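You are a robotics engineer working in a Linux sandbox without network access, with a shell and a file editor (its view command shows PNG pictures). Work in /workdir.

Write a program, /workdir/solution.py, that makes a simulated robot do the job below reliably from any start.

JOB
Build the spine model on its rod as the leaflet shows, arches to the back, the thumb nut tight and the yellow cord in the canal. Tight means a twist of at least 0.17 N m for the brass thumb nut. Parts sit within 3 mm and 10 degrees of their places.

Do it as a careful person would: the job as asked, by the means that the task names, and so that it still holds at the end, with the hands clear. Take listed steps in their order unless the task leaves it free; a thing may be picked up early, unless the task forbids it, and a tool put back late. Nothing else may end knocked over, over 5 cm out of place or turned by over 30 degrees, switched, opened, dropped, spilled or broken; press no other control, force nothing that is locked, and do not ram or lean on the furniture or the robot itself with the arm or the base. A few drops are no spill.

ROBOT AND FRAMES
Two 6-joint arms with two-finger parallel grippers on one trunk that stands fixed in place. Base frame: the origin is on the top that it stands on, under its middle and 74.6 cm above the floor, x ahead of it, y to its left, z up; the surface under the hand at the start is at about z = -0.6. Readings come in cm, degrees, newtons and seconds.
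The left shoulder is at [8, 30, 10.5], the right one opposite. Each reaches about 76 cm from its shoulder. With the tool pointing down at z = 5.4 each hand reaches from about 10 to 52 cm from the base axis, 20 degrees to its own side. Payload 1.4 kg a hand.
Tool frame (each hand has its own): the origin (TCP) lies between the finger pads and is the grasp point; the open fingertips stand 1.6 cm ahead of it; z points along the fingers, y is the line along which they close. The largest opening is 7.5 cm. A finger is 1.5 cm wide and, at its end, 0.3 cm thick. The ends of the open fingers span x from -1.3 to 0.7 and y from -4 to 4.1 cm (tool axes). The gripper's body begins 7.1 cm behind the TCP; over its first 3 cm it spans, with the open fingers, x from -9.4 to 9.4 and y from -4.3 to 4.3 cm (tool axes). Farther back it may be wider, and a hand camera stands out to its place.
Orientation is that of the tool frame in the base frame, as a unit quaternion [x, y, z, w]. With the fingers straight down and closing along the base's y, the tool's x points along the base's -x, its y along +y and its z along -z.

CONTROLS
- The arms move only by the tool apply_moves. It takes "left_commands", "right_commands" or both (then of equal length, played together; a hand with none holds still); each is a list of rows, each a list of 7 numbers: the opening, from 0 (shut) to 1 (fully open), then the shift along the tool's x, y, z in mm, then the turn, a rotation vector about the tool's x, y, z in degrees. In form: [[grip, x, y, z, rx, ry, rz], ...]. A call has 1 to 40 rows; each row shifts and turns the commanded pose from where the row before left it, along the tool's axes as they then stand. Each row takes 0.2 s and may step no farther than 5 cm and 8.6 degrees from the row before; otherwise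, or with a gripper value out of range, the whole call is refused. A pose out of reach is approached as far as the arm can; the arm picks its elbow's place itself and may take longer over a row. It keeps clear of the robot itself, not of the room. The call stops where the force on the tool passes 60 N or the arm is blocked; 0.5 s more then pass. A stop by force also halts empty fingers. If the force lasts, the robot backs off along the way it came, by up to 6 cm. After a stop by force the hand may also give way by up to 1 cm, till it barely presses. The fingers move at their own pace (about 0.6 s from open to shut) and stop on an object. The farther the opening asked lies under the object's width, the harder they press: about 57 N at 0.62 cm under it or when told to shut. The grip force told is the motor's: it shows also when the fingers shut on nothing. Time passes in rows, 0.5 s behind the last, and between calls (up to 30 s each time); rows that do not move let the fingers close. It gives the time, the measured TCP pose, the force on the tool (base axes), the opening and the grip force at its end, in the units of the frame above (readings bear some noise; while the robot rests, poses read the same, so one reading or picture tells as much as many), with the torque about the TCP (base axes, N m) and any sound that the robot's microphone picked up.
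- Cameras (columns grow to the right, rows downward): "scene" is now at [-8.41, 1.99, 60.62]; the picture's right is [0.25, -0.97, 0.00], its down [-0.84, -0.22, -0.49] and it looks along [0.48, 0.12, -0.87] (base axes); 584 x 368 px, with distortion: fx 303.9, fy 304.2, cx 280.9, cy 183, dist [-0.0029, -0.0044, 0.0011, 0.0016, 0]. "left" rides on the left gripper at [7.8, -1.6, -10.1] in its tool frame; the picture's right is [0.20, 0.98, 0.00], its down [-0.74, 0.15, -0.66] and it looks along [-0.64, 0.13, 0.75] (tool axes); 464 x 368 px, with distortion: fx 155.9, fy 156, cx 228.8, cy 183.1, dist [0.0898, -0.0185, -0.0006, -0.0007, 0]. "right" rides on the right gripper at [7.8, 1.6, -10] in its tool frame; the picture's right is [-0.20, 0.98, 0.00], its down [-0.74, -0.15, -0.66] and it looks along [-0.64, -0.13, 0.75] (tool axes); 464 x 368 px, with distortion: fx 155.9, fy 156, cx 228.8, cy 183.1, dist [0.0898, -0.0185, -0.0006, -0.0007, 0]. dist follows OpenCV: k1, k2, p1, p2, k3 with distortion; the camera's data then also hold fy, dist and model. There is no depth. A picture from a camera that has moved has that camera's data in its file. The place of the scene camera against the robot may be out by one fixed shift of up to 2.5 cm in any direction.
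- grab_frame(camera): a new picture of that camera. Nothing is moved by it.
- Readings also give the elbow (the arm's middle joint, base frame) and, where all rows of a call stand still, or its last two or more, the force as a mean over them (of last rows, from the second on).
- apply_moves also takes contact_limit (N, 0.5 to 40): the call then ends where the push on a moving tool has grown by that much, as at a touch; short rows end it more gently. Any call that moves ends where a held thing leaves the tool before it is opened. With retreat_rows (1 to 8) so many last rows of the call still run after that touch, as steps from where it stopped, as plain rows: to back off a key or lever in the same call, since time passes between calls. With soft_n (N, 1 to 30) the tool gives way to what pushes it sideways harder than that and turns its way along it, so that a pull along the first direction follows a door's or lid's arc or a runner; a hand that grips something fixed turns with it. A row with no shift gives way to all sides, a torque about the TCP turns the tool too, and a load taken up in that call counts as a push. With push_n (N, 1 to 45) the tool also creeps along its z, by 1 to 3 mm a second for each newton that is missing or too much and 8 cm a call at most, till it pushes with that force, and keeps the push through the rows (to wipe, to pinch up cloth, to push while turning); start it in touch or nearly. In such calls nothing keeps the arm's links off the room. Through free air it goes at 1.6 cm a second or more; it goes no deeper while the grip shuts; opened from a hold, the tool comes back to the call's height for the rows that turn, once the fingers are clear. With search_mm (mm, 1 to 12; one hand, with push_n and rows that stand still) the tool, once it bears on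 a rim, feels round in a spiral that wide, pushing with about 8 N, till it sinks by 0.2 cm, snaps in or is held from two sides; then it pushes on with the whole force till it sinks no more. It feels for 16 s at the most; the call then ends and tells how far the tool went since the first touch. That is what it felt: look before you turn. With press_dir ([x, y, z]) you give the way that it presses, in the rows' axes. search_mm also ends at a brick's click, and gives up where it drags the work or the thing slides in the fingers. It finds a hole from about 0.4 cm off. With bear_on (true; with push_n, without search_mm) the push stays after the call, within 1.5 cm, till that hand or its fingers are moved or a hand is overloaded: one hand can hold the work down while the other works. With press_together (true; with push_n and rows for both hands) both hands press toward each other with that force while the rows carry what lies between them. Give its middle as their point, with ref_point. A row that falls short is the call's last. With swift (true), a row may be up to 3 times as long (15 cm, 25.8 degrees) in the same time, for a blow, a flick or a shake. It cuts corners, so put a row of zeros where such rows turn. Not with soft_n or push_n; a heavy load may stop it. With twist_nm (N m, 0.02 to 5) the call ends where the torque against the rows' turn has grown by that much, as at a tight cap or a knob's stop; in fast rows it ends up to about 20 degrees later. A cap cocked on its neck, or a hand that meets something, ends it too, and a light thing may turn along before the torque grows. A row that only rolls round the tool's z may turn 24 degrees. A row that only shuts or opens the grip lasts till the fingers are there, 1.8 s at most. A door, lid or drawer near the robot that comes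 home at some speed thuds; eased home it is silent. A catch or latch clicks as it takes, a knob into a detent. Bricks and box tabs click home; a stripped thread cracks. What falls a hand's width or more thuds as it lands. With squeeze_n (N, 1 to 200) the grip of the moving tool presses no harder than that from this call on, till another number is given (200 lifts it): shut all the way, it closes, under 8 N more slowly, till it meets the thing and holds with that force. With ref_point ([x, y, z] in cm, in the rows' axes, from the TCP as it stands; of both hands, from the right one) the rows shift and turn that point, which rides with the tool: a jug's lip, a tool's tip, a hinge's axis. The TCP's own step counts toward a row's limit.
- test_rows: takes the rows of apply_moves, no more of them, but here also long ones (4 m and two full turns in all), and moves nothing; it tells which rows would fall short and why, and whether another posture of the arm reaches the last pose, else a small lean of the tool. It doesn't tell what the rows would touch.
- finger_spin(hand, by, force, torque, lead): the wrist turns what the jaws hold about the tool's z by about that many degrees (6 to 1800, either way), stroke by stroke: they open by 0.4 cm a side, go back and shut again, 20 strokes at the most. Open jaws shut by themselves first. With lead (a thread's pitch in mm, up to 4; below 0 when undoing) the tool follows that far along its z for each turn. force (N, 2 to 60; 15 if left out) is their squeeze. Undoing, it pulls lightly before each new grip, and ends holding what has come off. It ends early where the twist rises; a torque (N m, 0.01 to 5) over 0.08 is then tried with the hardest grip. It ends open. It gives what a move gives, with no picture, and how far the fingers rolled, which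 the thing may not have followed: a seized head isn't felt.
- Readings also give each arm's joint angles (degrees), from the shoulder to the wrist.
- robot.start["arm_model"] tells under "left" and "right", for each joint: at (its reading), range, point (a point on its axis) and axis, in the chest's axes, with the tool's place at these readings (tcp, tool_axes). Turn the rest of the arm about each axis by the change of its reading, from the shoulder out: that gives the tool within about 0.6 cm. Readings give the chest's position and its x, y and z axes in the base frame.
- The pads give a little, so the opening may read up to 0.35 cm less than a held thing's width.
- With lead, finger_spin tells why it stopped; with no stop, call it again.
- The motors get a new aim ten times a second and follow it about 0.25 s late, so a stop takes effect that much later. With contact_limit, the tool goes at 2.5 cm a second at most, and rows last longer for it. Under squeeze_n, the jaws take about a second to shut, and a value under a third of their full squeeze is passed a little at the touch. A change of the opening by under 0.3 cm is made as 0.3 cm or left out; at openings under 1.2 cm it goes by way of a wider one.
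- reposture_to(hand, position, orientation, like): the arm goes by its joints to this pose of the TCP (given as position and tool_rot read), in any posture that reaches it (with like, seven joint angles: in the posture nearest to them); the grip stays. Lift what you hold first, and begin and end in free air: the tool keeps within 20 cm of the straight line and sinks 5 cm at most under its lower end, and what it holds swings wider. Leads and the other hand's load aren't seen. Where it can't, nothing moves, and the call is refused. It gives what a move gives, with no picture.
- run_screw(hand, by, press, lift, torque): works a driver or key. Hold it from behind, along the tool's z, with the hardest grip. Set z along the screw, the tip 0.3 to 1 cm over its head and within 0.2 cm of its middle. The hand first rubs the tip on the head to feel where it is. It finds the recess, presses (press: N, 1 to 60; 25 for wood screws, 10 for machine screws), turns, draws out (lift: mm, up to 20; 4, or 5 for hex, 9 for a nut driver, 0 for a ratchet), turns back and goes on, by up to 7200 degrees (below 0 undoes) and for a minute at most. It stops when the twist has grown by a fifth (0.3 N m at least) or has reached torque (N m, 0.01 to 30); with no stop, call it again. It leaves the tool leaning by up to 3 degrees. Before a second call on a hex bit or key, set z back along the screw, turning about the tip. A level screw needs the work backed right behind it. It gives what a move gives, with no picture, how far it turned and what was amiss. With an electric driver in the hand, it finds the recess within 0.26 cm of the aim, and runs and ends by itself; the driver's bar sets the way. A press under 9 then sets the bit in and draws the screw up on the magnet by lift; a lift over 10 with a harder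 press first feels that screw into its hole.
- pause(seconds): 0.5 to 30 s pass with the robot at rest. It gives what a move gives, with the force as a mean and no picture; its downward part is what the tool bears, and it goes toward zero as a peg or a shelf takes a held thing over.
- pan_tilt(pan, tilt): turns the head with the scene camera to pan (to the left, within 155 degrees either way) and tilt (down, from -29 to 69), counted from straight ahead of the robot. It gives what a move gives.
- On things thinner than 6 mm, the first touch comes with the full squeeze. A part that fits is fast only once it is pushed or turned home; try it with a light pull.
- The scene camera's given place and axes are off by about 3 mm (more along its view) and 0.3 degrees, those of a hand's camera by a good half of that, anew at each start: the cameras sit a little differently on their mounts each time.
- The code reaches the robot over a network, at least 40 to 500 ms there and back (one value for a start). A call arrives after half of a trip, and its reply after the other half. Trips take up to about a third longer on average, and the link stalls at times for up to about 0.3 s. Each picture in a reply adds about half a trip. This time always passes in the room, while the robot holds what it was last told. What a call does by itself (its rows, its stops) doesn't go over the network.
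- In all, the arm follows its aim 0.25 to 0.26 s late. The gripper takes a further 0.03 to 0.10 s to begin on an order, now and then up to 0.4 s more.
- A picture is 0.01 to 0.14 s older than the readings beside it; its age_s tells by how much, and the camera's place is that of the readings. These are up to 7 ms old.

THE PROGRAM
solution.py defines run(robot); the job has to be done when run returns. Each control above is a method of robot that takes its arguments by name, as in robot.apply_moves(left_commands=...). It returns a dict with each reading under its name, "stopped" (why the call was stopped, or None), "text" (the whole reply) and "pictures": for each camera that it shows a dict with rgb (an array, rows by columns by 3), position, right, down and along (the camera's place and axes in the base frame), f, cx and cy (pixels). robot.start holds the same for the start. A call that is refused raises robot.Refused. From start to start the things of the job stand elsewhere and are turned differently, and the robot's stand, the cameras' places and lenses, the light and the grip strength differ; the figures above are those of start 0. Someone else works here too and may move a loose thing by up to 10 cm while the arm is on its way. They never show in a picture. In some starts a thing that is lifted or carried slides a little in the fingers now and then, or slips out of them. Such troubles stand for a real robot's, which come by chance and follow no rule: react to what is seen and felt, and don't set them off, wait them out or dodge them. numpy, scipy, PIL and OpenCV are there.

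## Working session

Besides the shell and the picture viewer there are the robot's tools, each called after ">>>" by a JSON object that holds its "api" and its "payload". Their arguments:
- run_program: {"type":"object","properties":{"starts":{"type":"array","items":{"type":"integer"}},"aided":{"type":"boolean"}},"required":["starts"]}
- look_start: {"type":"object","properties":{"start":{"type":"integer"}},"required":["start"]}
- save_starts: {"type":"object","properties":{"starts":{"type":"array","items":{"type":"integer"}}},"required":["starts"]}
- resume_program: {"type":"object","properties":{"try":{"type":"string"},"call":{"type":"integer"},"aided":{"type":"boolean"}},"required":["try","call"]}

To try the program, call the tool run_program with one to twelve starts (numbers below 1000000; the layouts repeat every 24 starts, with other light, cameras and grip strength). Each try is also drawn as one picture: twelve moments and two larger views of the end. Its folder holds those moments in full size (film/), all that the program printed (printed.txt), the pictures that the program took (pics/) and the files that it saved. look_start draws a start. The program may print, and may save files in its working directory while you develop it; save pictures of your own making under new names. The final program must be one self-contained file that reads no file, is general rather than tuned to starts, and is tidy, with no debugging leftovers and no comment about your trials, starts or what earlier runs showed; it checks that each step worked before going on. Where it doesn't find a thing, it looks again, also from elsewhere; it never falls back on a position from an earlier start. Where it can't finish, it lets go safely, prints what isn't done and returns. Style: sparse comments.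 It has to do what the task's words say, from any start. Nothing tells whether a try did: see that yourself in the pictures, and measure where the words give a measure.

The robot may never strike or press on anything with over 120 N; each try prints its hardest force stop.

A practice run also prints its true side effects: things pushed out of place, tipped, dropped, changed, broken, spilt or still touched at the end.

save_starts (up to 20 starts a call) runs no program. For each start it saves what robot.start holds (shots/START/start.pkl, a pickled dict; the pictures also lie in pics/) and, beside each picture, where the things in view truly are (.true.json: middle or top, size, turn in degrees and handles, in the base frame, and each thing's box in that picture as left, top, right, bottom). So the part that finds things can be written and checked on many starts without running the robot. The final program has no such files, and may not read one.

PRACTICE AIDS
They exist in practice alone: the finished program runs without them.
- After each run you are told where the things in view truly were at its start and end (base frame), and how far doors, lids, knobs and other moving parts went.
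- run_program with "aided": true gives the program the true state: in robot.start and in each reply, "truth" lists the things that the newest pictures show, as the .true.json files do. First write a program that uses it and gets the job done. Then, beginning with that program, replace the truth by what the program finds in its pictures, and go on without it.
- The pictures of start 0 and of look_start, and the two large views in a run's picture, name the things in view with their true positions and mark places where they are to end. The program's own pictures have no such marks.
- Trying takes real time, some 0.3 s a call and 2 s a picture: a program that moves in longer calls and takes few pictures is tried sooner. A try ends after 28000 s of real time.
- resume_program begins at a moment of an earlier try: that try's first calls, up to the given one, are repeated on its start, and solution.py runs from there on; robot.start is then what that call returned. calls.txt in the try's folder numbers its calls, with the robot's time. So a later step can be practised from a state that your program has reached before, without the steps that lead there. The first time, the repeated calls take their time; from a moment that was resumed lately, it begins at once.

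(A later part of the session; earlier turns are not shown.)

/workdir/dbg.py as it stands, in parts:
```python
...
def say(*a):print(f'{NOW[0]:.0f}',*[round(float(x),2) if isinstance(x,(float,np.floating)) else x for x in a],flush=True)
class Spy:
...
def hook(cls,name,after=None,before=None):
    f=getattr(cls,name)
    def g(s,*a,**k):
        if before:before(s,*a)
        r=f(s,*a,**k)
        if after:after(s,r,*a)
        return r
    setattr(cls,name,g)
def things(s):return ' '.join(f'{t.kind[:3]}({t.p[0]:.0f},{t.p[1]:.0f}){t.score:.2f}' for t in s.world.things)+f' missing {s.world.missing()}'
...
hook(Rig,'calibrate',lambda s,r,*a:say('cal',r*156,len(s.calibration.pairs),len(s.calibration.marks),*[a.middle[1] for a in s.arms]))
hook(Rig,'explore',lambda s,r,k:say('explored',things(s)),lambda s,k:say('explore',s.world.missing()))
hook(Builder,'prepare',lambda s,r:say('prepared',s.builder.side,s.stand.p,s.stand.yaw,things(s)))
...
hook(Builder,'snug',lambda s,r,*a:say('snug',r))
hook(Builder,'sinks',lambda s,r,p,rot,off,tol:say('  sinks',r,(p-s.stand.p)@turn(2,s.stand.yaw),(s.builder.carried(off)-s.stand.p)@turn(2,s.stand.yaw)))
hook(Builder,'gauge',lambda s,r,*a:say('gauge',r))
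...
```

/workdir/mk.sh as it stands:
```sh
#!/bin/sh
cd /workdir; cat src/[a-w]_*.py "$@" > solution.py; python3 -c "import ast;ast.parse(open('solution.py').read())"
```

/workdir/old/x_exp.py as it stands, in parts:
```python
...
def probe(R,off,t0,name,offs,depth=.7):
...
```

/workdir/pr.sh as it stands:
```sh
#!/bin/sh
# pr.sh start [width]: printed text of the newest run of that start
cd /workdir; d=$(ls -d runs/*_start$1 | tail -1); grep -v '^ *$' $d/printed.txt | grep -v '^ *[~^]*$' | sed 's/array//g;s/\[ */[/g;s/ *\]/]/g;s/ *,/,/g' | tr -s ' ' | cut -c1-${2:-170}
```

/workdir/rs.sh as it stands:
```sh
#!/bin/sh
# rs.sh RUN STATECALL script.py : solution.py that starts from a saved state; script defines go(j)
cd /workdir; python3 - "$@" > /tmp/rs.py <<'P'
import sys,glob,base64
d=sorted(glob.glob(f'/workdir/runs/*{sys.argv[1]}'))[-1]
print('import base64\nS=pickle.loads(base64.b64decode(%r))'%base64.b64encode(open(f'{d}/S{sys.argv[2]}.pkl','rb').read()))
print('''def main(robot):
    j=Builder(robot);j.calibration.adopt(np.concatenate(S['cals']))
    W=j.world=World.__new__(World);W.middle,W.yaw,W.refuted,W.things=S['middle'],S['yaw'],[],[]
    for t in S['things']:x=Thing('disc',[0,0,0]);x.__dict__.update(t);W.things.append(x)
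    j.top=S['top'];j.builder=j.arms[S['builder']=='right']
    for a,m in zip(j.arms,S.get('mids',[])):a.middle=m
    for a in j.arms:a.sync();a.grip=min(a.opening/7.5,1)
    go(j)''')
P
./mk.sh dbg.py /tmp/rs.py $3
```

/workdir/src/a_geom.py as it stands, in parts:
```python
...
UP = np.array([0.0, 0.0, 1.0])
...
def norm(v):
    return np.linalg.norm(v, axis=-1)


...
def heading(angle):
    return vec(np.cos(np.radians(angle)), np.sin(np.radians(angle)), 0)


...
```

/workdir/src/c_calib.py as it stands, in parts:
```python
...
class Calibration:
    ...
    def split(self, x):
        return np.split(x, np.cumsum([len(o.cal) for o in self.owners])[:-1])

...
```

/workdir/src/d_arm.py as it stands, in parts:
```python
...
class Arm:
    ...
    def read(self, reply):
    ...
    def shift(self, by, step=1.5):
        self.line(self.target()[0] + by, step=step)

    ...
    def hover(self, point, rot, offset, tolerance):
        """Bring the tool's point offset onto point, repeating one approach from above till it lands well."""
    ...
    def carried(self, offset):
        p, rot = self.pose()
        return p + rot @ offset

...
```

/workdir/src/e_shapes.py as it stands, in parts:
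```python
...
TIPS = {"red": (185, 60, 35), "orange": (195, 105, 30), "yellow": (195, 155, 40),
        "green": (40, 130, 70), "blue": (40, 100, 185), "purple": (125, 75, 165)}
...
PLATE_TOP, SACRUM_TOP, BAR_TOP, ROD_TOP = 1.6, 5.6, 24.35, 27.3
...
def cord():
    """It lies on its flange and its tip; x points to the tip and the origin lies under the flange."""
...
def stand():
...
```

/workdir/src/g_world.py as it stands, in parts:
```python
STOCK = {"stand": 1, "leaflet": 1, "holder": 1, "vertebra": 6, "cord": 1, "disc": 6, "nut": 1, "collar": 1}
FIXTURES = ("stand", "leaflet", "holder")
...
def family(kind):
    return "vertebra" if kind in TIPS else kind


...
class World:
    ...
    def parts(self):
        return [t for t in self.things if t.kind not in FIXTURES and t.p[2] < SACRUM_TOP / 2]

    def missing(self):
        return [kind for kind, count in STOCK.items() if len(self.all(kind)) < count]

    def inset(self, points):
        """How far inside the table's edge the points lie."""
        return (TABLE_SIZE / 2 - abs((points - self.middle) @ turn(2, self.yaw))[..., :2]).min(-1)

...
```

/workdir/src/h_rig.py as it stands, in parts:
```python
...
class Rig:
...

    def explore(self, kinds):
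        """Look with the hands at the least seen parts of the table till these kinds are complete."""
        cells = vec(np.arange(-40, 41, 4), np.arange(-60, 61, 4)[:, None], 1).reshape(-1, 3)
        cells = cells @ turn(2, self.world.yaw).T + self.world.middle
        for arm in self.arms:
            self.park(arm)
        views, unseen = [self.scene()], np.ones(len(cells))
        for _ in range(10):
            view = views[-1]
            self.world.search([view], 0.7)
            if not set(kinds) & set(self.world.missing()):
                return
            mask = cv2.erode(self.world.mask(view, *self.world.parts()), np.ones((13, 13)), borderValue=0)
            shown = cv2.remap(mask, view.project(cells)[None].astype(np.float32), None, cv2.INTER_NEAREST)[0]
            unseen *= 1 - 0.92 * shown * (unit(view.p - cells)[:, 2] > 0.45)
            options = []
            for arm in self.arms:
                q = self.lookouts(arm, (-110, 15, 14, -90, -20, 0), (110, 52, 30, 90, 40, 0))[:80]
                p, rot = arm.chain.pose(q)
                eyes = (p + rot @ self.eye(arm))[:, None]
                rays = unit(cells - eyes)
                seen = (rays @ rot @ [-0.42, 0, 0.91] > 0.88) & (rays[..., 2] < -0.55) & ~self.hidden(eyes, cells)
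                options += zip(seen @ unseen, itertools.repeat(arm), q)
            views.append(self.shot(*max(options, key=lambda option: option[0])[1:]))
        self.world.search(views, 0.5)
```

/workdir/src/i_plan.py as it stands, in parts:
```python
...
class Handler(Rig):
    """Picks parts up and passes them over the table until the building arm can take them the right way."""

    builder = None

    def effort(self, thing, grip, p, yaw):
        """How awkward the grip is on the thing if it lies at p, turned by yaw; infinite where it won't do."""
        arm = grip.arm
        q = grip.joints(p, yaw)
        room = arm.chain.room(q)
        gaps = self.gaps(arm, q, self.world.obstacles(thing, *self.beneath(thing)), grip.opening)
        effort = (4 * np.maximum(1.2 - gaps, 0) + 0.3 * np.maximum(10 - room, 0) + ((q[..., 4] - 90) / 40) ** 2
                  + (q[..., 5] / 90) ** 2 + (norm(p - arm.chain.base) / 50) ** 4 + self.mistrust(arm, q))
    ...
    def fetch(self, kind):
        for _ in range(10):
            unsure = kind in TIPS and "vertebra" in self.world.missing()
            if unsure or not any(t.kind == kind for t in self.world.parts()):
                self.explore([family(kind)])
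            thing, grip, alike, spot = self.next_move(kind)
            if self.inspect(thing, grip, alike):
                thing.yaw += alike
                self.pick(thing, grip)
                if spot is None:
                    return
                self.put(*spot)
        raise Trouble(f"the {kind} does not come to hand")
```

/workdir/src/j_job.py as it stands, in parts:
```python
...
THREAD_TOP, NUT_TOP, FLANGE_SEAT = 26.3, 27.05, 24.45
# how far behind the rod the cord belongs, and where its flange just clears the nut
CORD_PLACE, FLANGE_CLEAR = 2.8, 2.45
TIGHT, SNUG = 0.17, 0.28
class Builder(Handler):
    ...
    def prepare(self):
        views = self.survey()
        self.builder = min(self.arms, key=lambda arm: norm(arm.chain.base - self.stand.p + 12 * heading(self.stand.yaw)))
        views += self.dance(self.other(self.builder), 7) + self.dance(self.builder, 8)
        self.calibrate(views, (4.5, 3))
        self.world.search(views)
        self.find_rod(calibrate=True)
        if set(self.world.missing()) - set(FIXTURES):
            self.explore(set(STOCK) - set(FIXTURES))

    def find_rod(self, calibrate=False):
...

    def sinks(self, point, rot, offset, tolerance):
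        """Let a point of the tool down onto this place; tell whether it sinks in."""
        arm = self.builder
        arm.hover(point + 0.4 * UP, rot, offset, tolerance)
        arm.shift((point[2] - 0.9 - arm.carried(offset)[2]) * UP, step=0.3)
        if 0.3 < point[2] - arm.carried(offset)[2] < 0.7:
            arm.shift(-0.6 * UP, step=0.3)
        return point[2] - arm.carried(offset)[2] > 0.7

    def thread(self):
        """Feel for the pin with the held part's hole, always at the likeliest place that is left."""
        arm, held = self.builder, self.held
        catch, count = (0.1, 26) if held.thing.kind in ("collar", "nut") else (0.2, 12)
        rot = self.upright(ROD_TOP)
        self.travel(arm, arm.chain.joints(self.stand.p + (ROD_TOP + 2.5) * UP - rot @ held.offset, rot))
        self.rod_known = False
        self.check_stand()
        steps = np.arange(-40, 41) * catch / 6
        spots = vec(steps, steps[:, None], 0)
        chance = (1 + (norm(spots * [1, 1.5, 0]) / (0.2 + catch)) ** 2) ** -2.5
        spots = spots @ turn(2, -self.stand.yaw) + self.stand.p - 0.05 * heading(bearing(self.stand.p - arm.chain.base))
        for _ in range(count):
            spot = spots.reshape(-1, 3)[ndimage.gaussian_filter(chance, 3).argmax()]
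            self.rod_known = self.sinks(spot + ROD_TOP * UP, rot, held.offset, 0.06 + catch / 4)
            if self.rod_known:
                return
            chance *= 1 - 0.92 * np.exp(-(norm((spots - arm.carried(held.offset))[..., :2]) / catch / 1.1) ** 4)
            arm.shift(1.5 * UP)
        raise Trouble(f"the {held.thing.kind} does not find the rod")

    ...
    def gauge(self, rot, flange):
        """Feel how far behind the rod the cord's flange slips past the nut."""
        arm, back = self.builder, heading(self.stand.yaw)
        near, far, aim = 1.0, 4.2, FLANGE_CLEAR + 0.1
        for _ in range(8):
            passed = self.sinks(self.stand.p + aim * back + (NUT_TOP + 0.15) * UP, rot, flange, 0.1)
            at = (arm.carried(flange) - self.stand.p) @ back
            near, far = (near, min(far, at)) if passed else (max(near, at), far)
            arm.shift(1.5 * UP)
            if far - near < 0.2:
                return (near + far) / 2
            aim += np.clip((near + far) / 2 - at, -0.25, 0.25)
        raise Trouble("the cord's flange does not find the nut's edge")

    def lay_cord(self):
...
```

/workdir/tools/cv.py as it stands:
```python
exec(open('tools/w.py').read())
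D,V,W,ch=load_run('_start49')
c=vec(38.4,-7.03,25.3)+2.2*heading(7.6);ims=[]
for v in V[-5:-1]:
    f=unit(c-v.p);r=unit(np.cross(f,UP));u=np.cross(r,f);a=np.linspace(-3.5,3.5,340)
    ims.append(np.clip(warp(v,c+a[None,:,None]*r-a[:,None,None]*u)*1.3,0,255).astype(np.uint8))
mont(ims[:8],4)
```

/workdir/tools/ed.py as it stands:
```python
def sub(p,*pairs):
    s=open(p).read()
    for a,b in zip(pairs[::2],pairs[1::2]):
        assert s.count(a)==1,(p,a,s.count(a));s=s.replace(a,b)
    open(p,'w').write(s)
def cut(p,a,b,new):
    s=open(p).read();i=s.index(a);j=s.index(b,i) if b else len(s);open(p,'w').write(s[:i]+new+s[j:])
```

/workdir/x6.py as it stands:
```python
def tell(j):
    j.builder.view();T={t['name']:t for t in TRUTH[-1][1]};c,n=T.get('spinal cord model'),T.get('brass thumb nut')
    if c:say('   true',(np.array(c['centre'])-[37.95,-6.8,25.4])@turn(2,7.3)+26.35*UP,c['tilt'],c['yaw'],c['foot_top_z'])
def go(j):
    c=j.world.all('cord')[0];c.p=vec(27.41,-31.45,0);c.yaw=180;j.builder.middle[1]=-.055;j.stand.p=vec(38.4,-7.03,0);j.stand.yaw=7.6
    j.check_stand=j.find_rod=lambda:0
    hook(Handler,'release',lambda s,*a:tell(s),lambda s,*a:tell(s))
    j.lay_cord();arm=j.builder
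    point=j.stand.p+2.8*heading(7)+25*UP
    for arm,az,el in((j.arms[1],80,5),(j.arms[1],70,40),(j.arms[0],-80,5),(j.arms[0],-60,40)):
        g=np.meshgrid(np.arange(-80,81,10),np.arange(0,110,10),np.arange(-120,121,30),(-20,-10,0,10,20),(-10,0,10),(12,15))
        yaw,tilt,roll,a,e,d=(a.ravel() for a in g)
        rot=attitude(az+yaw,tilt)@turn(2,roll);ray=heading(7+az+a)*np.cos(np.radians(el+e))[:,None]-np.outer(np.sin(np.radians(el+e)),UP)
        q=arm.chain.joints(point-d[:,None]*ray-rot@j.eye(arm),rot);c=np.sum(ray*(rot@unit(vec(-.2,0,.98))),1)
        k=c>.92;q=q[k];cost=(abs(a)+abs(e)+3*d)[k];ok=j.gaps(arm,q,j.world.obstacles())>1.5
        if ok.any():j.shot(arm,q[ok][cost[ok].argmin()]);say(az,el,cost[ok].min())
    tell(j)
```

>>> {"api": "resume_program", "payload": {"try": "027_start49", "call": 708, "aided": true}}

```text
start 49: the program ran to its end; ended at 1473 s after 44 calls; force stops 0; side effects: none; picture: runs/031_start49/film.png
truly, at the start (base frame, cm): spinal disc middle [52.7, -10.1, -0.5], turned 99.0 degrees; red tipped vertebra middle [39.9, 24.0, 0.3], turned -81.0 degrees; spinal disc middle [25.5, -21.4, -0.5], turned -128.0 degrees; orange tipped vertebra middle [17.3, -1.0, 0.3], turned -101.0 degrees; spinal disc middle [46.0, -27.2, -0.5], turned -111.0 degrees; yellow tipped vertebra middle [29.5, 42.5, 0.3], turned 102.0 degrees; spinal disc middle [51.6, -19.6, -0.5], turned 35.0 degrees; green tipped vertebra middle [41.4, 11.8, 0.3], turned 47.0 degrees; spinal disc middle [13.4, -20.1, -0.5], turned 13.0 degrees; blue tipped vertebra middle [12.7, 16.9, 0.3], turned -145.0 degrees; spinal disc middle [55.2, -26.0, -0.5], turned 176.0 degrees; purple tipped vertebra middle [25.3, 14.5, 0.2],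 turned -57.0 degrees; black collar middle [31.3, -39.3, -0.5], turned 46.0 degrees; spinal cord model middle [46.5, -36.0, -0.1], turned 113.0 degrees; brass thumb nut middle [37.1, -34.7, -0.2], turned 160.0 degrees; leaflet middle [59.2, 24.3, 12.3], turned -77.0 degrees
truly, at the end (base frame, cm): spinal disc middle [38.0, -6.8, 8.3], turned 97.0 degrees; red tipped vertebra middle [40.6, -6.4, 6.7], turned -82.0 degrees; spinal disc middle [37.9, -6.8, 14.9], turned -83.0 degrees; orange tipped vertebra middle [40.7, -6.5, 10.0], turned -83.0 degrees; yellow tipped vertebra middle [40.7, -6.5, 13.3], turned -83.0 degrees; spinal disc middle [37.9, -6.8, 21.2], turned 97.0 degrees; green tipped vertebra middle [40.7, -6.5, 16.5], turned -84.0 degrees; spinal disc middle [38.0, -6.8, 18.1], turned 98.0 degrees; blue tipped vertebra middle [40.7, -6.4, 19.7], turned -83.0 degrees; spinal disc middle [38.0, -6.8, 11.6], turned -83.0 degrees; purple tipped vertebra middle [40.8, -6.4, 22.7], turned -83.0 degrees; black collar middle [37.9, -6.8, 24.3], turned 83.0 degrees; spinal cord model middle [40.8, -6.6, 21.1], turned 70.0 degrees; brass thumb nut middle [38.0, -6.8, 25.4], turned 155.0 degrees; spine stand middle [39.2, -6.7, 12.7], turned -82.0 degrees; leaflet middle [59.2, 24.3, 12.3], turned -77.0 degrees
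```

```bash
cd /workdir; ./pr.sh 49 130 | tail -11; sed -i 's/V\[1:\]/V[-5:-1]/' tools/cv.py; python3 tools/cv.py
```

```text
1439 gauge 2.96
1441 hover 1 at [2.79 0.04 26.21] err [0.02 -0.04 -0.06] bias [0.09 -0.22 0.25]
1441 true [2.67 -0.04 23.55] 0 70.0 [18.0, 27.2]
1443 true [2.85 -0.16 22.05] 4 70.0 [16.4, 25.7]
1445 final ('purple ti', [40.8, -6.4, 22.7], -83.0, 0) ('spinal co', [40.8, -6.6, 21.1], 70.0, 4) ('brass thu', [38.0, -6.8, 25.4]
1449 80 5 36
1455 70 40 36
1465 -80 5 36
1472 -60 40 36
1472 true [2.85 -0.16 22.05] 4 70.0 [16.4, 25.7]
1472 end 2.13
```

View /workdir/v/a.png

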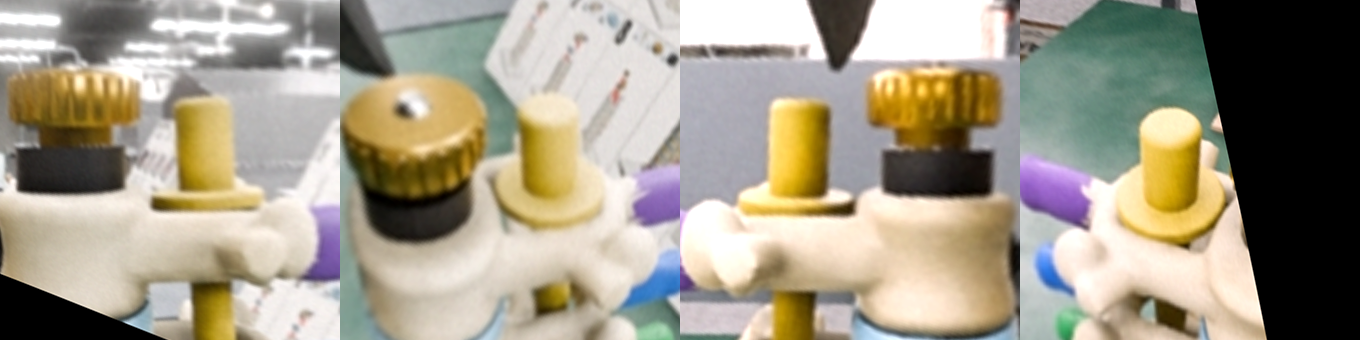

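```bash
cd /workdir && python3 - <<'P'
s=open('x6.py').read();s=s[:s.index('    j.lay_cord()')]+'''    g=j.gauge
    def gauge(*a):
        r=g(*a);j.stand.p=j.stand.p+LAT*heading(97);return r
    j.gauge=gauge;j.lay_cord();j.robot.pause(seconds=10);tell(j)
LAT=0.15
'''
open('x7.py','w').write(s)
P
./rs.sh 027_start49 684 x7.py
```

```text
(no output)
```

>>> {"api": "resume_program", "payload": {"try": "027_start49", "call": 708, "aided": true}}

```text
start 49: the program ran to its end; ended at 1464 s after 39 calls; force stops 0; side effects: none; picture: runs/032_start49/film.png
truly, at the start (base frame, cm): spinal disc middle [52.7, -10.1, -0.5], turned 99.0 degrees; red tipped vertebra middle [39.9, 24.0, 0.3], turned -81.0 degrees; spinal disc middle [25.5, -21.4, -0.5], turned -128.0 degrees; orange tipped vertebra middle [17.3, -1.0, 0.3], turned -101.0 degrees; spinal disc middle [46.0, -27.2, -0.5], turned -111.0 degrees; yellow tipped vertebra middle [29.5, 42.5, 0.3], turned 102.0 degrees; spinal disc middle [51.6, -19.6, -0.5], turned 35.0 degrees; green tipped vertebra middle [41.4, 11.8, 0.3], turned 47.0 degrees; spinal disc middle [13.4, -20.1, -0.5], turned 13.0 degrees; blue tipped vertebra middle [12.7, 16.9, 0.3], turned -145.0 degrees; spinal disc middle [55.2, -26.0, -0.5], turned 176.0 degrees; purple tipped vertebra middle [25.3, 14.5, 0.2], turned -57.0 degrees; black collar middle [31.3, -39.3, -0.5], turned 46.0 degrees; spinal cord model middle [46.5, -36.0, -0.1], turned 113.0 degrees; brass thumb nut middle [37.1, -34.7, -0.2], turned 160.0 degrees; leaflet middle [59.2, 24.3, 12.3], turned -77.0 degrees
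truly, at the end (base frame, cm): spinal disc middle [38.0, -6.8, 8.3], turned 97.0 degrees; red tipped vertebra middle [40.6, -6.4, 6.7], turned -82.0 degrees; spinal disc middle [37.9, -6.8, 14.9], turned -83.0 degrees; orange tipped vertebra middle [40.7, -6.5, 10.0], turned -83.0 degrees; yellow tipped vertebra middle [40.7, -6.5, 13.3], turned -83.0 degrees; spinal disc middle [37.9, -6.8, 21.2], turned 97.0 degrees; green tipped vertebra middle [40.7, -6.5, 16.5], turned -84.0 degrees; spinal disc middle [38.0, -6.8, 18.1], turned 98.0 degrees; blue tipped vertebra middle [40.7, -6.4, 19.7], turned -83.0 degrees; spinal disc middle [38.0, -6.8, 11.6], turned -83.0 degrees; purple tipped vertebra middle [40.8, -6.4, 22.7], turned -83.0 degrees; black collar middle [37.9, -6.8, 24.3], turned 83.0 degrees; spinal cord model middle [40.7, -6.7, 21.0], turned 71.0 degrees; brass thumb nut middle [38.0, -6.8, 25.4], turned 155.0 degrees; spine stand middle [39.2, -6.7, 12.7], turned -82.0 degrees; leaflet middle [59.2, 24.3, 12.3], turned -77.0 degrees
```

```bash
cd /workdir && ./pr.sh 49 130 | tail -7; sed -i 's/^LAT=.*/LAT=0.3/' x7.py; ./rs.sh 027_start49 684 x7.py
```

```text
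1438 gauge 2.99
1447 hover 5 at [2.81 -0.22 26.22] err [-0.02 0.06 -0.07] bias [0.1 0.02 0.25]
1447 true [2.84 -0.26 23.65] 0 70.0 [18.1, 27.3]
1449 true [2.74 -0.25 21.95] 5 71.0 [16.3, 25.8]
1451 final ('purple ti', [40.8, -6.4, 22.7], -83.0, 0) ('spinal co', [40.7, -6.7, 21.0], 71.0, 5) ('brass thu', [38.0, -6.8, 25.4]
1463 true [2.74 -0.25 21.95] 5 71.0 [16.3, 25.8]
1463 end 0.5
```

>>> {"api": "resume_program", "payload": {"try": "027_start49", "call": 708, "aided": true}}

```text
start 49: the program ran to its end; ended at 1465 s after 40 calls; force stops 0; side effects: none; picture: runs/033_start49/film.png
truly, at the start (base frame, cm): spinal disc middle [52.7, -10.1, -0.5], turned 99.0 degrees; red tipped vertebra middle [39.9, 24.0, 0.3], turned -81.0 degrees; spinal disc middle [25.5, -21.4, -0.5], turned -128.0 degrees; orange tipped vertebra middle [17.3, -1.0, 0.3], turned -101.0 degrees; spinal disc middle [46.0, -27.2, -0.5], turned -111.0 degrees; yellow tipped vertebra middle [29.5, 42.5, 0.3], turned 102.0 degrees; spinal disc middle [51.6, -19.6, -0.5], turned 35.0 degrees; green tipped vertebra middle [41.4, 11.8, 0.3], turned 47.0 degrees; spinal disc middle [13.4, -20.1, -0.5], turned 13.0 degrees; blue tipped vertebra middle [12.7, 16.9, 0.3], turned -145.0 degrees; spinal disc middle [55.2, -26.0, -0.5], turned 176.0 degrees; purple tipped vertebra middle [25.3, 14.5, 0.2], turned -57.0 degrees; black collar middle [31.3, -39.3, -0.5], turned 46.0 degrees; spinal cord model middle [46.5, -36.0, -0.1], turned 113.0 degrees; brass thumb nut middle [37.1, -34.7, -0.2], turned 160.0 degrees; leaflet middle [59.2, 24.3, 12.3], turned -77.0 degrees
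truly, at the end (base frame, cm): spinal disc middle [38.0, -6.8, 8.3], turned 97.0 degrees; red tipped vertebra middle [40.6, -6.4, 6.7], turned -82.0 degrees; spinal disc middle [37.9, -6.8, 14.9], turned -83.0 degrees; orange tipped vertebra middle [40.7, -6.5, 10.0], turned -83.0 degrees; yellow tipped vertebra middle [40.7, -6.5, 13.3], turned -83.0 degrees; spinal disc middle [37.9, -6.8, 21.2], turned 97.0 degrees; green tipped vertebra middle [40.7, -6.5, 16.5], turned -84.0 degrees; spinal disc middle [38.0, -6.8, 18.1], turned 98.0 degrees; blue tipped vertebra middle [40.7, -6.4, 19.7], turned -83.0 degrees; spinal disc middle [38.0, -6.8, 11.6], turned -83.0 degrees; purple tipped vertebra middle [40.8, -6.4, 22.7], turned -83.0 degrees; black collar middle [37.9, -6.8, 24.3], turned 83.0 degrees; spinal cord model middle [40.8, -6.7, 21.0], turned 68.0 degrees; brass thumb nut middle [38.0, -6.8, 25.4], turned 155.0 degrees; spine stand middle [39.2, -6.7, 12.7], turned -82.0 degrees; leaflet middle [59.2, 24.3, 12.3], turned -77.0 degrees
```

```bash
cd /workdir && ./pr.sh 49 130 | tail -7
```

```text
1445 gauge 2.87
1448 hover 2 at [2.78 -0.28 26.17] err [0.02 -0.01 -0.02] bias [0.05 -0.22 0.39]
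1448 true [2.65 -0.14 23.65] 1 71.0 [18.1, 27.3]
1450 true [2.84 -0.26 21.95] 6 68.0 [16.3, 25.8]
1452 final ('purple ti', [40.8, -6.4, 22.7], -83.0, 0) ('spinal co', [40.8, -6.7, 21.0], 68.0, 6) ('brass thu', [38.0, -6.8, 25.4]
1464 true [2.84 -0.26 21.95] 6 68.0 [16.3, 25.8]
1464 end 0.51
```

```bash
cd /workdir && python3 - <<'P'
s=open('x7.py').read().replace("j.stand.p=j.stand.p+LAT*heading(97)","a[1][1]-=LAT").replace('LAT=0.3','LAT=0.15');open('x7.py','w').write(s)
P
./rs.sh 027_start49 684 x7.py
```

```text
(no output)
```

>>> {"api": "resume_program", "payload": {"try": "027_start49", "call": 708, "aided": true}}

```text
start 49: the program ran to its end; ended at 1462 s after 38 calls; force stops 0; side effects: none; picture: runs/034_start49/film.png
truly, at the start (base frame, cm): spinal disc middle [52.7, -10.1, -0.5], turned 99.0 degrees; red tipped vertebra middle [39.9, 24.0, 0.3], turned -81.0 degrees; spinal disc middle [25.5, -21.4, -0.5], turned -128.0 degrees; orange tipped vertebra middle [17.3, -1.0, 0.3], turned -101.0 degrees; spinal disc middle [46.0, -27.2, -0.5], turned -111.0 degrees; yellow tipped vertebra middle [29.5, 42.5, 0.3], turned 102.0 degrees; spinal disc middle [51.6, -19.6, -0.5], turned 35.0 degrees; green tipped vertebra middle [41.4, 11.8, 0.3], turned 47.0 degrees; spinal disc middle [13.4, -20.1, -0.5], turned 13.0 degrees; blue tipped vertebra middle [12.7, 16.9, 0.3], turned -145.0 degrees; spinal disc middle [55.2, -26.0, -0.5], turned 176.0 degrees; purple tipped vertebra middle [25.3, 14.5, 0.2], turned -57.0 degrees; black collar middle [31.3, -39.3, -0.5], turned 46.0 degrees; spinal cord model middle [46.5, -36.0, -0.1], turned 113.0 degrees; brass thumb nut middle [37.1, -34.7, -0.2], turned 160.0 degrees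; leaflet middle [59.2, 24.3, 12.3], turned -77.0 degrees
truly, at the end (base frame, cm): spinal disc middle [38.0, -6.8, 8.3], turned 97.0 degrees; red tipped vertebra middle [40.6, -6.4, 6.7], turned -82.0 degrees; spinal disc middle [37.9, -6.8, 14.9], turned -83.0 degrees; orange tipped vertebra middle [40.7, -6.5, 10.0], turned -83.0 degrees; yellow tipped vertebra middle [40.7, -6.5, 13.3], turned -83.0 degrees; spinal disc middle [37.9, -6.8, 21.2], turned 97.0 degrees; green tipped vertebra middle [40.7, -6.5, 16.5], turned -84.0 degrees; spinal disc middle [38.0, -6.8, 18.1], turned 98.0 degrees; blue tipped vertebra middle [40.7, -6.4, 19.7], turned -83.0 degrees; spinal disc middle [38.0, -6.8, 11.6], turned -83.0 degrees; purple tipped vertebra middle [40.8, -6.4, 22.7], turned -83.0 degrees; black collar middle [37.9, -6.8, 24.3], turned 83.0 degrees; spinal cord model middle [40.7, -6.7, 21.0], turned 70.0 degrees; brass thumb nut middle [38.0, -6.8, 25.4], turned 155.0 degrees; spine stand middle [39.2, -6.7, 12.7], turned -82.0 degrees; leaflet middle [59.2, 24.3, 12.3], turned -77.0 degrees
```

```bash
cd /workdir && ./pr.sh 49 130 | tail -7 | head -4; sed -i 's/^LAT=.*/LAT=0.3/' x7.py; ./rs.sh 027_start49 684 x7.py
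```

```text
1438 gauge 2.99
1445 hover 4 at [2.8 -0.06 26.07] err [-0.01 0.06 0.08] bias [-0.04 0.17 0.23]
1445 true [2.68 0.06 23.45] 1 70.0 [17.9, 27.1]
1447 true [2.74 -0.25 21.95] 5 70.0 [16.3, 25.8]
```

>>> {"api": "resume_program", "payload": {"try": "027_start49", "call": 708, "aided": true}}

```text
start 49: the program ran to its end; ended at 1472 s after 45 calls; force stops 0; side effects: none; picture: runs/035_start49/film.png
truly, at the start (base frame, cm): spinal disc middle [52.7, -10.1, -0.5], turned 99.0 degrees; red tipped vertebra middle [39.9, 24.0, 0.3], turned -81.0 degrees; spinal disc middle [25.5, -21.4, -0.5], turned -128.0 degrees; orange tipped vertebra middle [17.3, -1.0, 0.3], turned -101.0 degrees; spinal disc middle [46.0, -27.2, -0.5], turned -111.0 degrees; yellow tipped vertebra middle [29.5, 42.5, 0.3], turned 102.0 degrees; spinal disc middle [51.6, -19.6, -0.5], turned 35.0 degrees; green tipped vertebra middle [41.4, 11.8, 0.3], turned 47.0 degrees; spinal disc middle [13.4, -20.1, -0.5], turned 13.0 degrees; blue tipped vertebra middle [12.7, 16.9, 0.3], turned -145.0 degrees; spinal disc middle [55.2, -26.0, -0.5], turned 176.0 degrees; purple tipped vertebra middle [25.3, 14.5, 0.2], turned -57.0 degrees; black collar middle [31.3, -39.3, -0.5], turned 46.0 degrees; spinal cord model middle [46.5, -36.0, -0.1], turned 113.0 degrees; brass thumb nut middle [37.1, -34.7, -0.2], turned 160.0 degrees; leaflet middle [59.2, 24.3, 12.3], turned -77.0 degrees
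truly, at the end (base frame, cm): spinal disc middle [38.0, -6.8, 8.3], turned 97.0 degrees; red tipped vertebra middle [40.6, -6.4, 6.7], turned -82.0 degrees; spinal disc middle [37.9, -6.8, 14.9], turned -83.0 degrees; orange tipped vertebra middle [40.7, -6.5, 10.0], turned -83.0 degrees; yellow tipped vertebra middle [40.7, -6.5, 13.3], turned -83.0 degrees; spinal disc middle [37.9, -6.8, 21.2], turned 97.0 degrees; green tipped vertebra middle [40.7, -6.5, 16.5], turned -84.0 degrees; spinal disc middle [38.0, -6.8, 18.1], turned 98.0 degrees; blue tipped vertebra middle [40.7, -6.4, 19.7], turned -83.0 degrees; spinal disc middle [38.0, -6.8, 11.6], turned -83.0 degrees; purple tipped vertebra middle [40.8, -6.4, 22.7], turned -83.0 degrees; black collar middle [37.9, -6.8, 24.3], turned 83.0 degrees; spinal cord model middle [40.6, -6.2, 21.1], turned 71.0 degrees; brass thumb nut middle [38.0, -6.8, 25.4], turned 155.0 degrees; spine stand middle [39.2, -6.7, 12.7], turned -82.0 degrees; leaflet middle [59.2, 24.3, 12.3], turned -77.0 degrees
```

```bash
cd /workdir && ./pr.sh 49 130 | tail -7 | head -4
```

```text
1447 gauge 2.42
1456 hover 5 at [2.86 0.03 26.16] err [-0.05 -0.04 -0.01] bias [-0.15 0.12 0.33]
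1456 true [2.61 0.27 23.55] 6 73.0 [17.9, 27.3]
1458 true [2.7 0.26 22.05] 3 71.0 [16.4, 25.7]
```

```bash
cd /workdir && ./pr.sh 49 100 | head -18; grep -h pick runs/03[0-4]_start49/printed.txt
```

```text
1395 == lay_cord call 2
1398 look 0 cord True [27.2 -30.84] [-0.21 0.61] 182.81 0.78 (([24.5, -31.3, -0.1]), 89.0, 82)
1406 pick cord right 180 -20 open 1.09 off [-0.1 -0. -0.11]
1414 hover 2 at [2.64 0.04 32.25] err [-0.04 -0.05 0.2] bias [-0.14 0.08 0.36]
1423 hover 3 at [2.49 0.07 27.54] err [0.07 -0.06 0.06] bias [-0.19 -0.17 0.13]
1425 sinks False [2.55 -0. 27.2] [2.46 0.08 27.28]
1431 hover 3 at [2.87 0.01 27.57] err [-0.07 -0.02 0.03] bias [0.03 -0.08 0.29]
1435 sinks True [2.8 0. 27.2] [2.88 -0.04 25.74]
1445 hover 5 at [2.37 -0. 26.04] err [0.21 0.03 1.56] bias [0.7 -0.01 0.7]
1446 sinks True [2.59 -0. 27.2] [2.38 -0.01 26.05]
1447 gauge 2.42
1456 hover 5 at [2.86 0.03 26.16] err [-0.05 -0.04 -0.01] bias [-0.15 0.12 0.33]
1456 true [2.61 0.27 23.55] 6 73.0 [17.9, 27.3]
1458 true [2.7 0.26 22.05] 3 71.0 [16.4, 25.7]
1460 final ('purple ti', [40.8, -6.4, 22.7], -83.0, 0) ('spinal co', [40.6, -6.2, 21.1], 71.0, 3) ('
1472 true [2.7 0.26 22.05] 3 71.0 [16.4, 25.7]
1472 end 0.54
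1406  pick cord right 180 -20 open 1.09 off [-0.1  -0.   -0.11]
1406  pick cord right 180 -20 open 1.09 off [-0.03 -0.   -0.07]
1406  pick cord right 180 -20 open 1.09 off [-0.03 -0.   -0.07]
1406  pick cord right 180 -20 open 1.09 off [-0.09 -0.   -0.08]
1406  pick cord right 180 -20 open 1.09 off [-0.03 -0.   -0.07]
```

```bash
cd /workdir && python3 - <<'P'
exec(open('tools/ed.py').read())
cut('src/j_job.py','''    def sinks(''','''    def thread(''','''    def probe(self, point, rot, offset, tolerance, depth):
        """Let a point of the tool down onto this place; give how far it sinks in."""
        arm = self.builder
        arm.hover(point + 0.4 * UP, rot, offset, tolerance)
        arm.shift((point[2] - depth - arm.carried(offset)[2]) * UP, step=0.3)
        return point[2] - arm.carried(offset)[2]

''')
sub('src/j_job.py','''            self.rod_known = self.sinks(spot + ROD_TOP * UP, rot, held.offset, 0.06 + catch / 4)
            if self.rod_known:
                return
''','''            if 0.3 < self.probe(spot + ROD_TOP * UP, rot, held.offset, 0.06 + catch / 4, 0.9) < 0.7:
                arm.shift(-0.6 * UP, step=0.3)
            if arm.carried(held.offset)[2] < ROD_TOP - 0.7:
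                self.rod_known = True
                return
''','''        chance = (1 + (norm(spots * [1, 1.5, 0]) / (0.2 + catch)) ** 2) ** -2.5
''','''        chance = (1 + (steps[:, None] / (0.2 + catch)) ** 2) ** -3 / (1 + (steps / (0.1 + catch)) ** 2)
''','np.arange(-40, 41) * catch / 6','np.arange(-48, 49) * catch / 6',
'''            passed = self.sinks(self.stand.p + aim * back + (NUT_TOP + 0.15) * UP, rot, flange, 0.1)
''','''            passed = self.probe(self.stand.p + aim * back + (NUT_TOP + 0.15) * UP, rot, flange, 0.1, 0.6) > 0.35
''','''            arm.shift(1.5 * UP)
            if far''','''            arm.shift(1.3 * UP)
            if far''','= 2.8, 2.45','= 2.8, 2.38',
'''        self.find_rod(calibrate=True)
        if set(self.world.missing()) - set(FIXTURES):
            self.explore(set(STOCK) - set(FIXTURES))
''','''        self.find_rod(calibrate=True)
''')
sub('src/i_plan.py','''            unsure = kind in TIPS and "vertebra" in self.world.missing()
            if unsure or not any(t.kind == kind for t in self.world.parts()):
                self.explore([family(kind)])
''','''            at_hand = any(t.kind == kind for t in self.world.parts())
            if self.world.lacking() and (self.world.lacking() != self.unfound or not at_hand):
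                self.explore()
            self.unfound = self.world.lacking()
''','''    builder = None
''','''    builder = unfound = None
''')
sub('src/g_world.py','''    def inset(''','''    def lacking(self):
        return [kind for kind in self.missing() if kind not in FIXTURES]

    def inset(''')
sub('src/h_rig.py','''    def explore(self, kinds):
        """Look with the hands at the least seen parts of the table till these kinds are complete."""''','''    def explore(self):
        """Look with the hands at the least seen places on the table till all parts are found."""''',
'if not set(kinds) & set(self.world.missing()):','if not self.world.lacking():')
sub('dbg.py',"lambda s,r,k:say('explored',things(s)),lambda s,k:say","lambda s,r:say('explored',things(s)),lambda s:say","hook(Builder,'sinks',lambda s,r,p,rot,off,tol:say('  sinks'","hook(Builder,'probe',lambda s,r,p,rot,off,*a:say('  probe'")
P
cat > tools/sum.py <<'P'
import sys,glob,re,numpy as np,ast
for n in sys.argv[1:]:
    d=sorted(glob.glob(f'/workdir/runs/*_start{n}'))[-1];out=[];pr=0
    for l in open(d+'/printed.txt'):
        w=l.split()
        if len(w)<2:continue
        if w[1]=='probe':pr+=1;continue
        if w[1] in('==','gauge') and pr:out.append(f'p{pr}');pr=0
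        if w[1]=='==':out.append('|'+(w[3] if w[2]=='mount' else w[2])[:3])
        elif w[1]=='put':out.append('put')
        elif w[1]=='look' and w[4]=='False':out.append(f'LOOK{w[2]}@{w[0]}')
        elif w[1]=='explore':out.append('EXPL'+''.join(w[2:])+'@'+w[0])
        elif w[1] in('snug','gauge'):out.append(w[1]+w[2])
        elif w[1]=='!!' and 'torque grew' not in l:out.append('\n   '+' '.join(w)[:150]+'\n  ')
        elif not w[0].isdigit():out.append('\n   '+l.strip()[:130]+'\n  ')
        elif w[1]=='final':
            T={k[:2]:(np.array(c),y,t) for k,c,y,t in map(ast.literal_eval,re.findall(r"\(.*?\)",l))}
            if 'sp' in T and 'pu' in T:
                a=np.radians(T['pu'][1]+90);e=T['sp'][0]-T['pu'][0];out.append('cord(%.2f,%.2f,%.2f)%d'%(e[0]*np.cos(a)+e[1]*np.sin(a)+.05,e[1]*np.cos(a)-e[0]*np.sin(a),e[2]+1.65,T['sp'][2]))
        elif w[1]=='end':out.append('end@'+w[0])
    print(n,' '.join(out))
P
./mk.sh dbg.py
```

```text
(no output)
```

>>> {"api": "run_program", "payload": {"starts": [52,53,54,58], "aided": true}}

```text
start 52: the program ran to its end; ended at 1073 s after 556 calls; force stops 0; side effects: none; picture: runs/036_start52/film.png
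truly, at the start (base frame, cm): spinal disc middle [28.6, 36.0, 0.3], turned 159.0 degrees; red tipped vertebra middle [37.0, 44.4, 1.2], turned -1.0 degrees; spinal disc middle [13.4, -0.6, 0.3], turned -51.0 degrees; orange tipped vertebra middle [13.2, 43.1, 1.2], turned 138.0 degrees; spinal disc middle [16.9, 8.3, 0.3], turned 167.0 degrees; yellow tipped vertebra middle [17.6, 70.7, 1.1], turned -9.0 degrees; spinal disc middle [49.8, 8.6, 0.3], turned 49.0 degrees; green tipped vertebra middle [16.7, 19.9, 1.1], turned 63.0 degrees; spinal disc middle [25.9, 6.0, 0.3], turned 42.0 degrees; blue tipped vertebra middle [57.3, 72.1, 1.1], turned -4.0 degrees; spinal disc middle [49.0, -1.5, 0.3], turned -176.0 degrees; purple tipped vertebra middle [15.9, 59.2, 1.0], turned 98.0 degrees; black collar middle [41.5, -4.0, 0.3], turned 30.0 degrees; spinal cord model middle [44.1, -0.6, 0.7], turned -177.0 degrees; brass thumb nut middle [37.9, 5.0, 0.6], turned -35.0 degrees; spine stand middle [35.7, 20.8, 13.5], turned -90.0 degrees
truly, at the end (base frame, cm): spinal disc middle [34.5, 20.8, 5.9], turned 90.0 degrees; red tipped vertebra middle [37.2, 20.8, 14.1], turned -89.0 degrees; spinal disc middle [13.4, -0.6, 0.3], turned -51.0 degrees; orange tipped vertebra middle [37.3, 20.8, 7.6], turned -89.0 degrees; spinal disc middle [34.6, 20.7, 18.9], turned -89.0 degrees; yellow tipped vertebra middle [37.3, 20.8, 10.8], turned -89.0 degrees; spinal disc middle [34.6, 20.8, 15.7], turned 90.0 degrees; green tipped vertebra middle [37.3, 20.8, 17.3], turned -90.0 degrees; spinal disc middle [34.5, 20.8, 12.4], turned 92.0 degrees; blue tipped vertebra middle [58.1, 73.7, 1.1], turned -16.0 degrees; spinal disc middle [34.6, 20.8, 9.2], turned -90.0 degrees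; purple tipped vertebra middle [15.9, 59.2, 1.0], turned 98.0 degrees; black collar middle [41.5, -4.0, 0.3], turned 30.0 degrees; spinal cord model middle [44.1, -0.6, 0.7], turned -177.0 degrees; brass thumb nut middle [37.9, 5.0, 0.6], turned -35.0 degrees

start 53: the program ran to its end; ended at 1284 s after 719 calls; force stops 0; side effects: none; picture: runs/036_start53/film.png
truly, at the start (base frame, cm): spinal disc middle [8.6, -7.2, -0.1], turned 17.0 degrees; red tipped vertebra middle [35.4, 31.8, 0.8], turned 62.0 degrees; spinal disc middle [42.0, -11.7, -0.1], turned -24.0 degrees; orange tipped vertebra middle [12.2, 49.3, 0.8], turned 123.0 degrees; spinal disc middle [29.9, -12.6, -0.1], turned -14.0 degrees; yellow tipped vertebra middle [28.3, 62.7, 0.7], turned -150.0 degrees; spinal disc middle [12.7, 13.7, -0.1], turned -111.0 degrees; green tipped vertebra middle [47.3, 27.1, 0.7], turned 77.0 degrees; spinal disc middle [50.2, -14.3, -0.1], turned -24.0 degrees; blue tipped vertebra middle [48.1, 50.1, 0.7], turned -76.0 degrees; spinal disc middle [52.2, 0.9, -0.1], turned -62.0 degrees; purple tipped vertebra middle [17.5, 29.9, 0.6], turned -35.0 degrees; black collar middle [38.3, -0.4, -0.1], turned -48.0 degrees; spinal cord model middle [53.6, -14.5, 0.7], turned 93.0 degrees; brass thumb nut middle [40.5, -6.4, 0.2], turned 175.0 degrees; cord holder middle [39.2, -25.8, 3.4], turned -97.0 degrees
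truly, at the end (base frame, cm): spinal disc middle [34.3, 14.1, 21.7], turned 83.0 degrees; red tipped vertebra middle [37.0, 13.8, 7.2], turned -97.0 degrees; orange tipped vertebra middle [37.0, 13.7, 10.5], turned -96.0 degrees; spinal disc middle [34.3, 14.1, 12.1], turned 83.0 degrees; yellow tipped vertebra middle [37.0, 13.8, 13.7], turned -96.0 degrees; spinal disc middle [34.3, 14.1, 15.3], turned -96.0 degrees; green tipped vertebra middle [37.1, 13.8, 17.0], turned -95.0 degrees; blue tipped vertebra middle [37.1, 13.8, 20.1], turned -96.0 degrees; spinal disc middle [34.3, 14.1, 18.5], turned 83.0 degrees; purple tipped vertebra middle [37.2, 13.9, 23.2], turned -94.0 degrees; black collar middle [34.4, 14.1, 24.7], turned -17.0 degrees; spinal cord model middle [37.3, 13.8, 21.5], turned -88.0 degrees; brass thumb nut middle [34.3, 14.0, 25.8], turned -149.0 degrees

start 54: the program ran to its end; ended at 1183 s after 648 calls; force stops 0; side effects: none; picture: runs/036_start54/film.png
truly, at the start (base frame, cm): spinal disc middle [52.2, -1.8, -0.1], turned -78.0 degrees; red tipped vertebra middle [45.8, 50.5, 0.8], turned -88.0 degrees; spinal disc middle [11.4, 13.6, -0.1], turned 111.0 degrees; orange tipped vertebra middle [33.0, 34.7, 0.8], turned -107.0 degrees; spinal disc middle [49.4, -14.3, -0.1], turned -41.0 degrees; yellow tipped vertebra middle [14.6, 62.6, 0.8], turned 35.0 degrees; spinal disc middle [22.4, -18.9, -0.1], turned -57.0 degrees; green tipped vertebra middle [45.5, 35.9, 0.7], turned 91.0 degrees; spinal disc middle [32.8, -13.9, -0.1], turned 157.0 degrees; blue tipped vertebra middle [44.6, 62.6, 0.7], turned 11.0 degrees; spinal disc middle [57.6, 16.2, -0.1], turned -142.0 degrees; purple tipped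 vertebra middle [20.2, 46.1, 0.6], turned 162.0 degrees; black collar middle [19.3, -6.3, 0.0], turned 49.0 degrees; spinal cord model middle [47.5, -2.1, 0.6], turned -107.0 degrees; brass thumb nut middle [7.0, -4.6, 0.2], turned 114.0 degrees; cord holder middle [41.9, -22.6, 3.4], turned -96.0 degrees
truly, at the end (base frame, cm): red tipped vertebra middle [39.2, 17.2, 7.2], turned -98.0 degrees; spinal disc middle [36.6, 17.6, 18.5], turned 80.0 degrees; orange tipped vertebra middle [39.3, 17.2, 10.4], turned -98.0 degrees; spinal disc middle [36.6, 17.5, 8.8], turned 83.0 degrees; yellow tipped vertebra middle [39.3, 17.1, 13.7], turned -98.0 degrees; spinal disc middle [36.6, 17.6, 21.6], turned 80.0 degrees; green tipped vertebra middle [39.3, 17.1, 16.9], turned -99.0 degrees; spinal disc middle [36.6, 17.6, 12.0], turned -97.0 degrees; blue tipped vertebra middle [39.4, 17.1, 20.1], turned -100.0 degrees; spinal disc middle [36.6, 17.6, 15.3], turned -98.0 degrees; purple tipped vertebra middle [39.4, 17.1, 23.1], turned -100.0 degrees; black collar middle [36.5, 17.6, 24.6], turned 104.0 degrees; spinal cord model middle [39.4, 17.3, 21.5], turned 93.0 degrees; brass thumb nut middle [36.6, 17.6, 25.8], turned 7.0 degrees

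start 58: the program ran to its end; ended at 1311 s after 511 calls; force stops 0; side effects: none; picture: runs/036_start58/film.png
truly, at the start (base frame, cm): spinal disc middle [37.5, -0.6, 0.2], turned 38.0 degrees; red tipped vertebra middle [31.6, 36.5, 1.1], turned -102.0 degrees; spinal disc middle [50.5, 7.1, 0.2], turned -8.0 degrees; orange tipped vertebra middle [15.7, 7.8, 1.1], turned -171.0 degrees; spinal disc middle [16.9, -13.8, 0.2], turned -17.0 degrees; yellow tipped vertebra middle [24.3, 58.1, 1.0], turned 68.0 degrees; spinal disc middle [30.8, -11.2, 0.2], turned 67.0 degrees; green tipped vertebra middle [42.4, 29.3, 1.0], turned 86.0 degrees; spinal disc middle [14.9, 27.6, 0.2], turned -126.0 degrees; blue tipped vertebra middle [36.4, 53.2, 1.0], turned -22.0 degrees; spinal disc middle [43.5, -7.4, 0.2], turned -108.0 degrees; purple tipped vertebra middle [17.7, 36.7, 0.9], turned 75.0 degrees; black collar middle [17.0, -24.2, 0.2], turned -31.0 degrees; spinal cord model middle [46.3, -2.0, 0.6], turned -163.0 degrees; brass thumb nut middle [46.1, -20.3, 0.5], turned -72.0 degrees; cord holder middle [36.9, -25.0, 3.7], turned -99.0 degrees
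truly, at the end (base frame, cm): spinal disc middle [27.5, 45.2, 0.2], turned 104.0 degrees; red tipped vertebra middle [31.6, 36.5, 1.1], turned -102.0 degrees; spinal disc middle [33.4, 15.0, 5.8], turned 81.0 degrees; orange tipped vertebra middle [15.7, 7.8, 1.1], turned -171.0 degrees; spinal disc middle [16.9, -13.8, 0.2], turned -17.0 degrees; yellow tipped vertebra middle [24.3, 58.1, 1.0], turned 68.0 degrees; spinal disc middle [52.3, 42.3, 0.2], turned 106.0 degrees; green tipped vertebra middle [42.4, 29.3, 1.0], turned 86.0 degrees; spinal disc middle [14.9, 27.6, 0.2], turned -126.0 degrees; blue tipped vertebra middle [36.4, 53.2, 1.0], turned -22.0 degrees; spinal disc middle [44.7, 49.2, 0.2], turned 106.0 degrees; purple tipped vertebra middle [17.7, 36.7, 0.9], turned 75.0 degrees; black collar middle [17.0, -24.2, 0.2], turned -31.0 degrees; spinal cord model middle [46.3, -2.0, 0.6], turned -163.0 degrees; brass thumb nut middle [46.1, -20.3, 0.5], turned -72.0 degrees
```

```bash
cd /workdir; python3 tools/sum.py 52 53 54 58
```

```text
52 |dis EXPL['vertebra','cord']@90 put p1 |red 
   239 !! 121 None ["left hand out of reach, approached as far as the arm can: row 3 (row 3: the arm would meet the robot's body; short by 0.5 cm and 0.0
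   
   Trying again: the left arm stopped: fell short
   put |red put p1 |dis p1 |ora LOOK45@346 LOOK46@353 p1 |dis put p1 |yel LOOK54@444 LOOK55@447 put p1 |dis p1 |gre 
   Trying again: the fingers missed the green
   |gre 
   Trying again: the fingers missed the green
   |gre 
   Trying again: the fingers missed the green
   |gre LOOK66@579 LOOK67@583 put 
   627 !! 360 stopped in row 4 (left hand): the held thing left the tool; the commanded pose is now the measured one ['stopped in row 4 (left hand): the 
   
   Trying again: the left arm stopped: stopped in row 4 (left hand): the held thing left the tool; the commanded pose is now the meas
   |gre EXPL['vertebra']@630 p1 |dis p1 |blu 
   Trying again: no way to take the blue
   |blu EXPL['vertebra']@698 LOOK88@778 
   Trying again: no way to take the blue
   |blu EXPL['vertebra']@781 LOOK100@856 
   Trying again: no way to take the blue
   |blu EXPL['vertebra']@859 
   Trying again: the blue is not in sight
   |blu EXPL['vertebra']@917 LOOK123@1013 
   Trying again: no way to take the blue
   |blu EXPL['vertebra']@1016 
   Stopped because the blue is not in sight. Not done: mounting the blue, mounting the disc, mounting the purple, mounting the collar
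   end@1073
53 |dis EXPL['cord']@103 put p1 |red put p1 |dis put p1 |ora LOOK46@359 put p1 |dis p1 |yel put p1 |dis 
   516 !! 275 None ["left hand out of reach, approached as far as the arm can: row 3 (row 3: the arm would meet the robot's body; short by 0.6 cm and 0.0
   
   Trying again: the left arm stopped: fell short
   |dis put p1 |gre put put p1 |dis p1 |blu p1 |dis put p1 |pur put 
   Trying again: the purple sticks on the rod
   put p1 |pur p1 |col p1 |nut p3 |tig snug0.31 |lay LOOK97@1202 put p3 gauge2.31 cord(0.16,-0.09,-0.05)3 
   The model is built.
   end@1284
54 |dis EXPL['vertebra']@109 put put p1 |red p1 |dis put p1 |ora p1 |dis p1 |yel p1 |dis p1 |gre LOOK49@462 put put p1 |dis put p1 |blu p1 |dis p1 |pur put p1 |col LOOK69@719 p1 |nut p1 |tig snug0.14 snug0.43 |lay p2 gauge2.69 cord(0.02,0.20,0.05)4 
   The model is built.
   end@1183
58 |dis EXPL['vertebra']@75 put put LOOK31@227 put LOOK33@258 put put LOOK37@332 EXPL['disc']@332 put LOOK44@408 
   Trying again: the disc does not come to hand
   |dis LOOK45@421 LOOK46@433 LOOK47@444 LOOK48@456 LOOK49@467 LOOK50@478 LOOK51@490 LOOK52@501 LOOK53@512 LOOK54@524 
   Trying again: the disc does not come to hand
   |dis LOOK55@537 put put put p2 |red 
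   Trying again: no way to take the red
   |red EXPL['vertebra']@678 
   Trying again: no way to take the red
   |red EXPL['vertebra']@741 
   Trying again: no way to take the red
   |red EXPL['vertebra']@799 
   Trying again: no way to take the red
   |red EXPL['vertebra']@882 LOOK97@933 EXPL['vertebra']@933 
   Trying again: no way to take the red
   |red EXPL['vertebra']@1029 LOOK119@1117 EXPL['vertebra']@1117 LOOK132@1215 EXPL['vertebra']@1215 
   Stopped because no way to take the red. Not done: mounting the red, mounting the disc, mounting the orange, mounting the disc, mou
   end@1311
```

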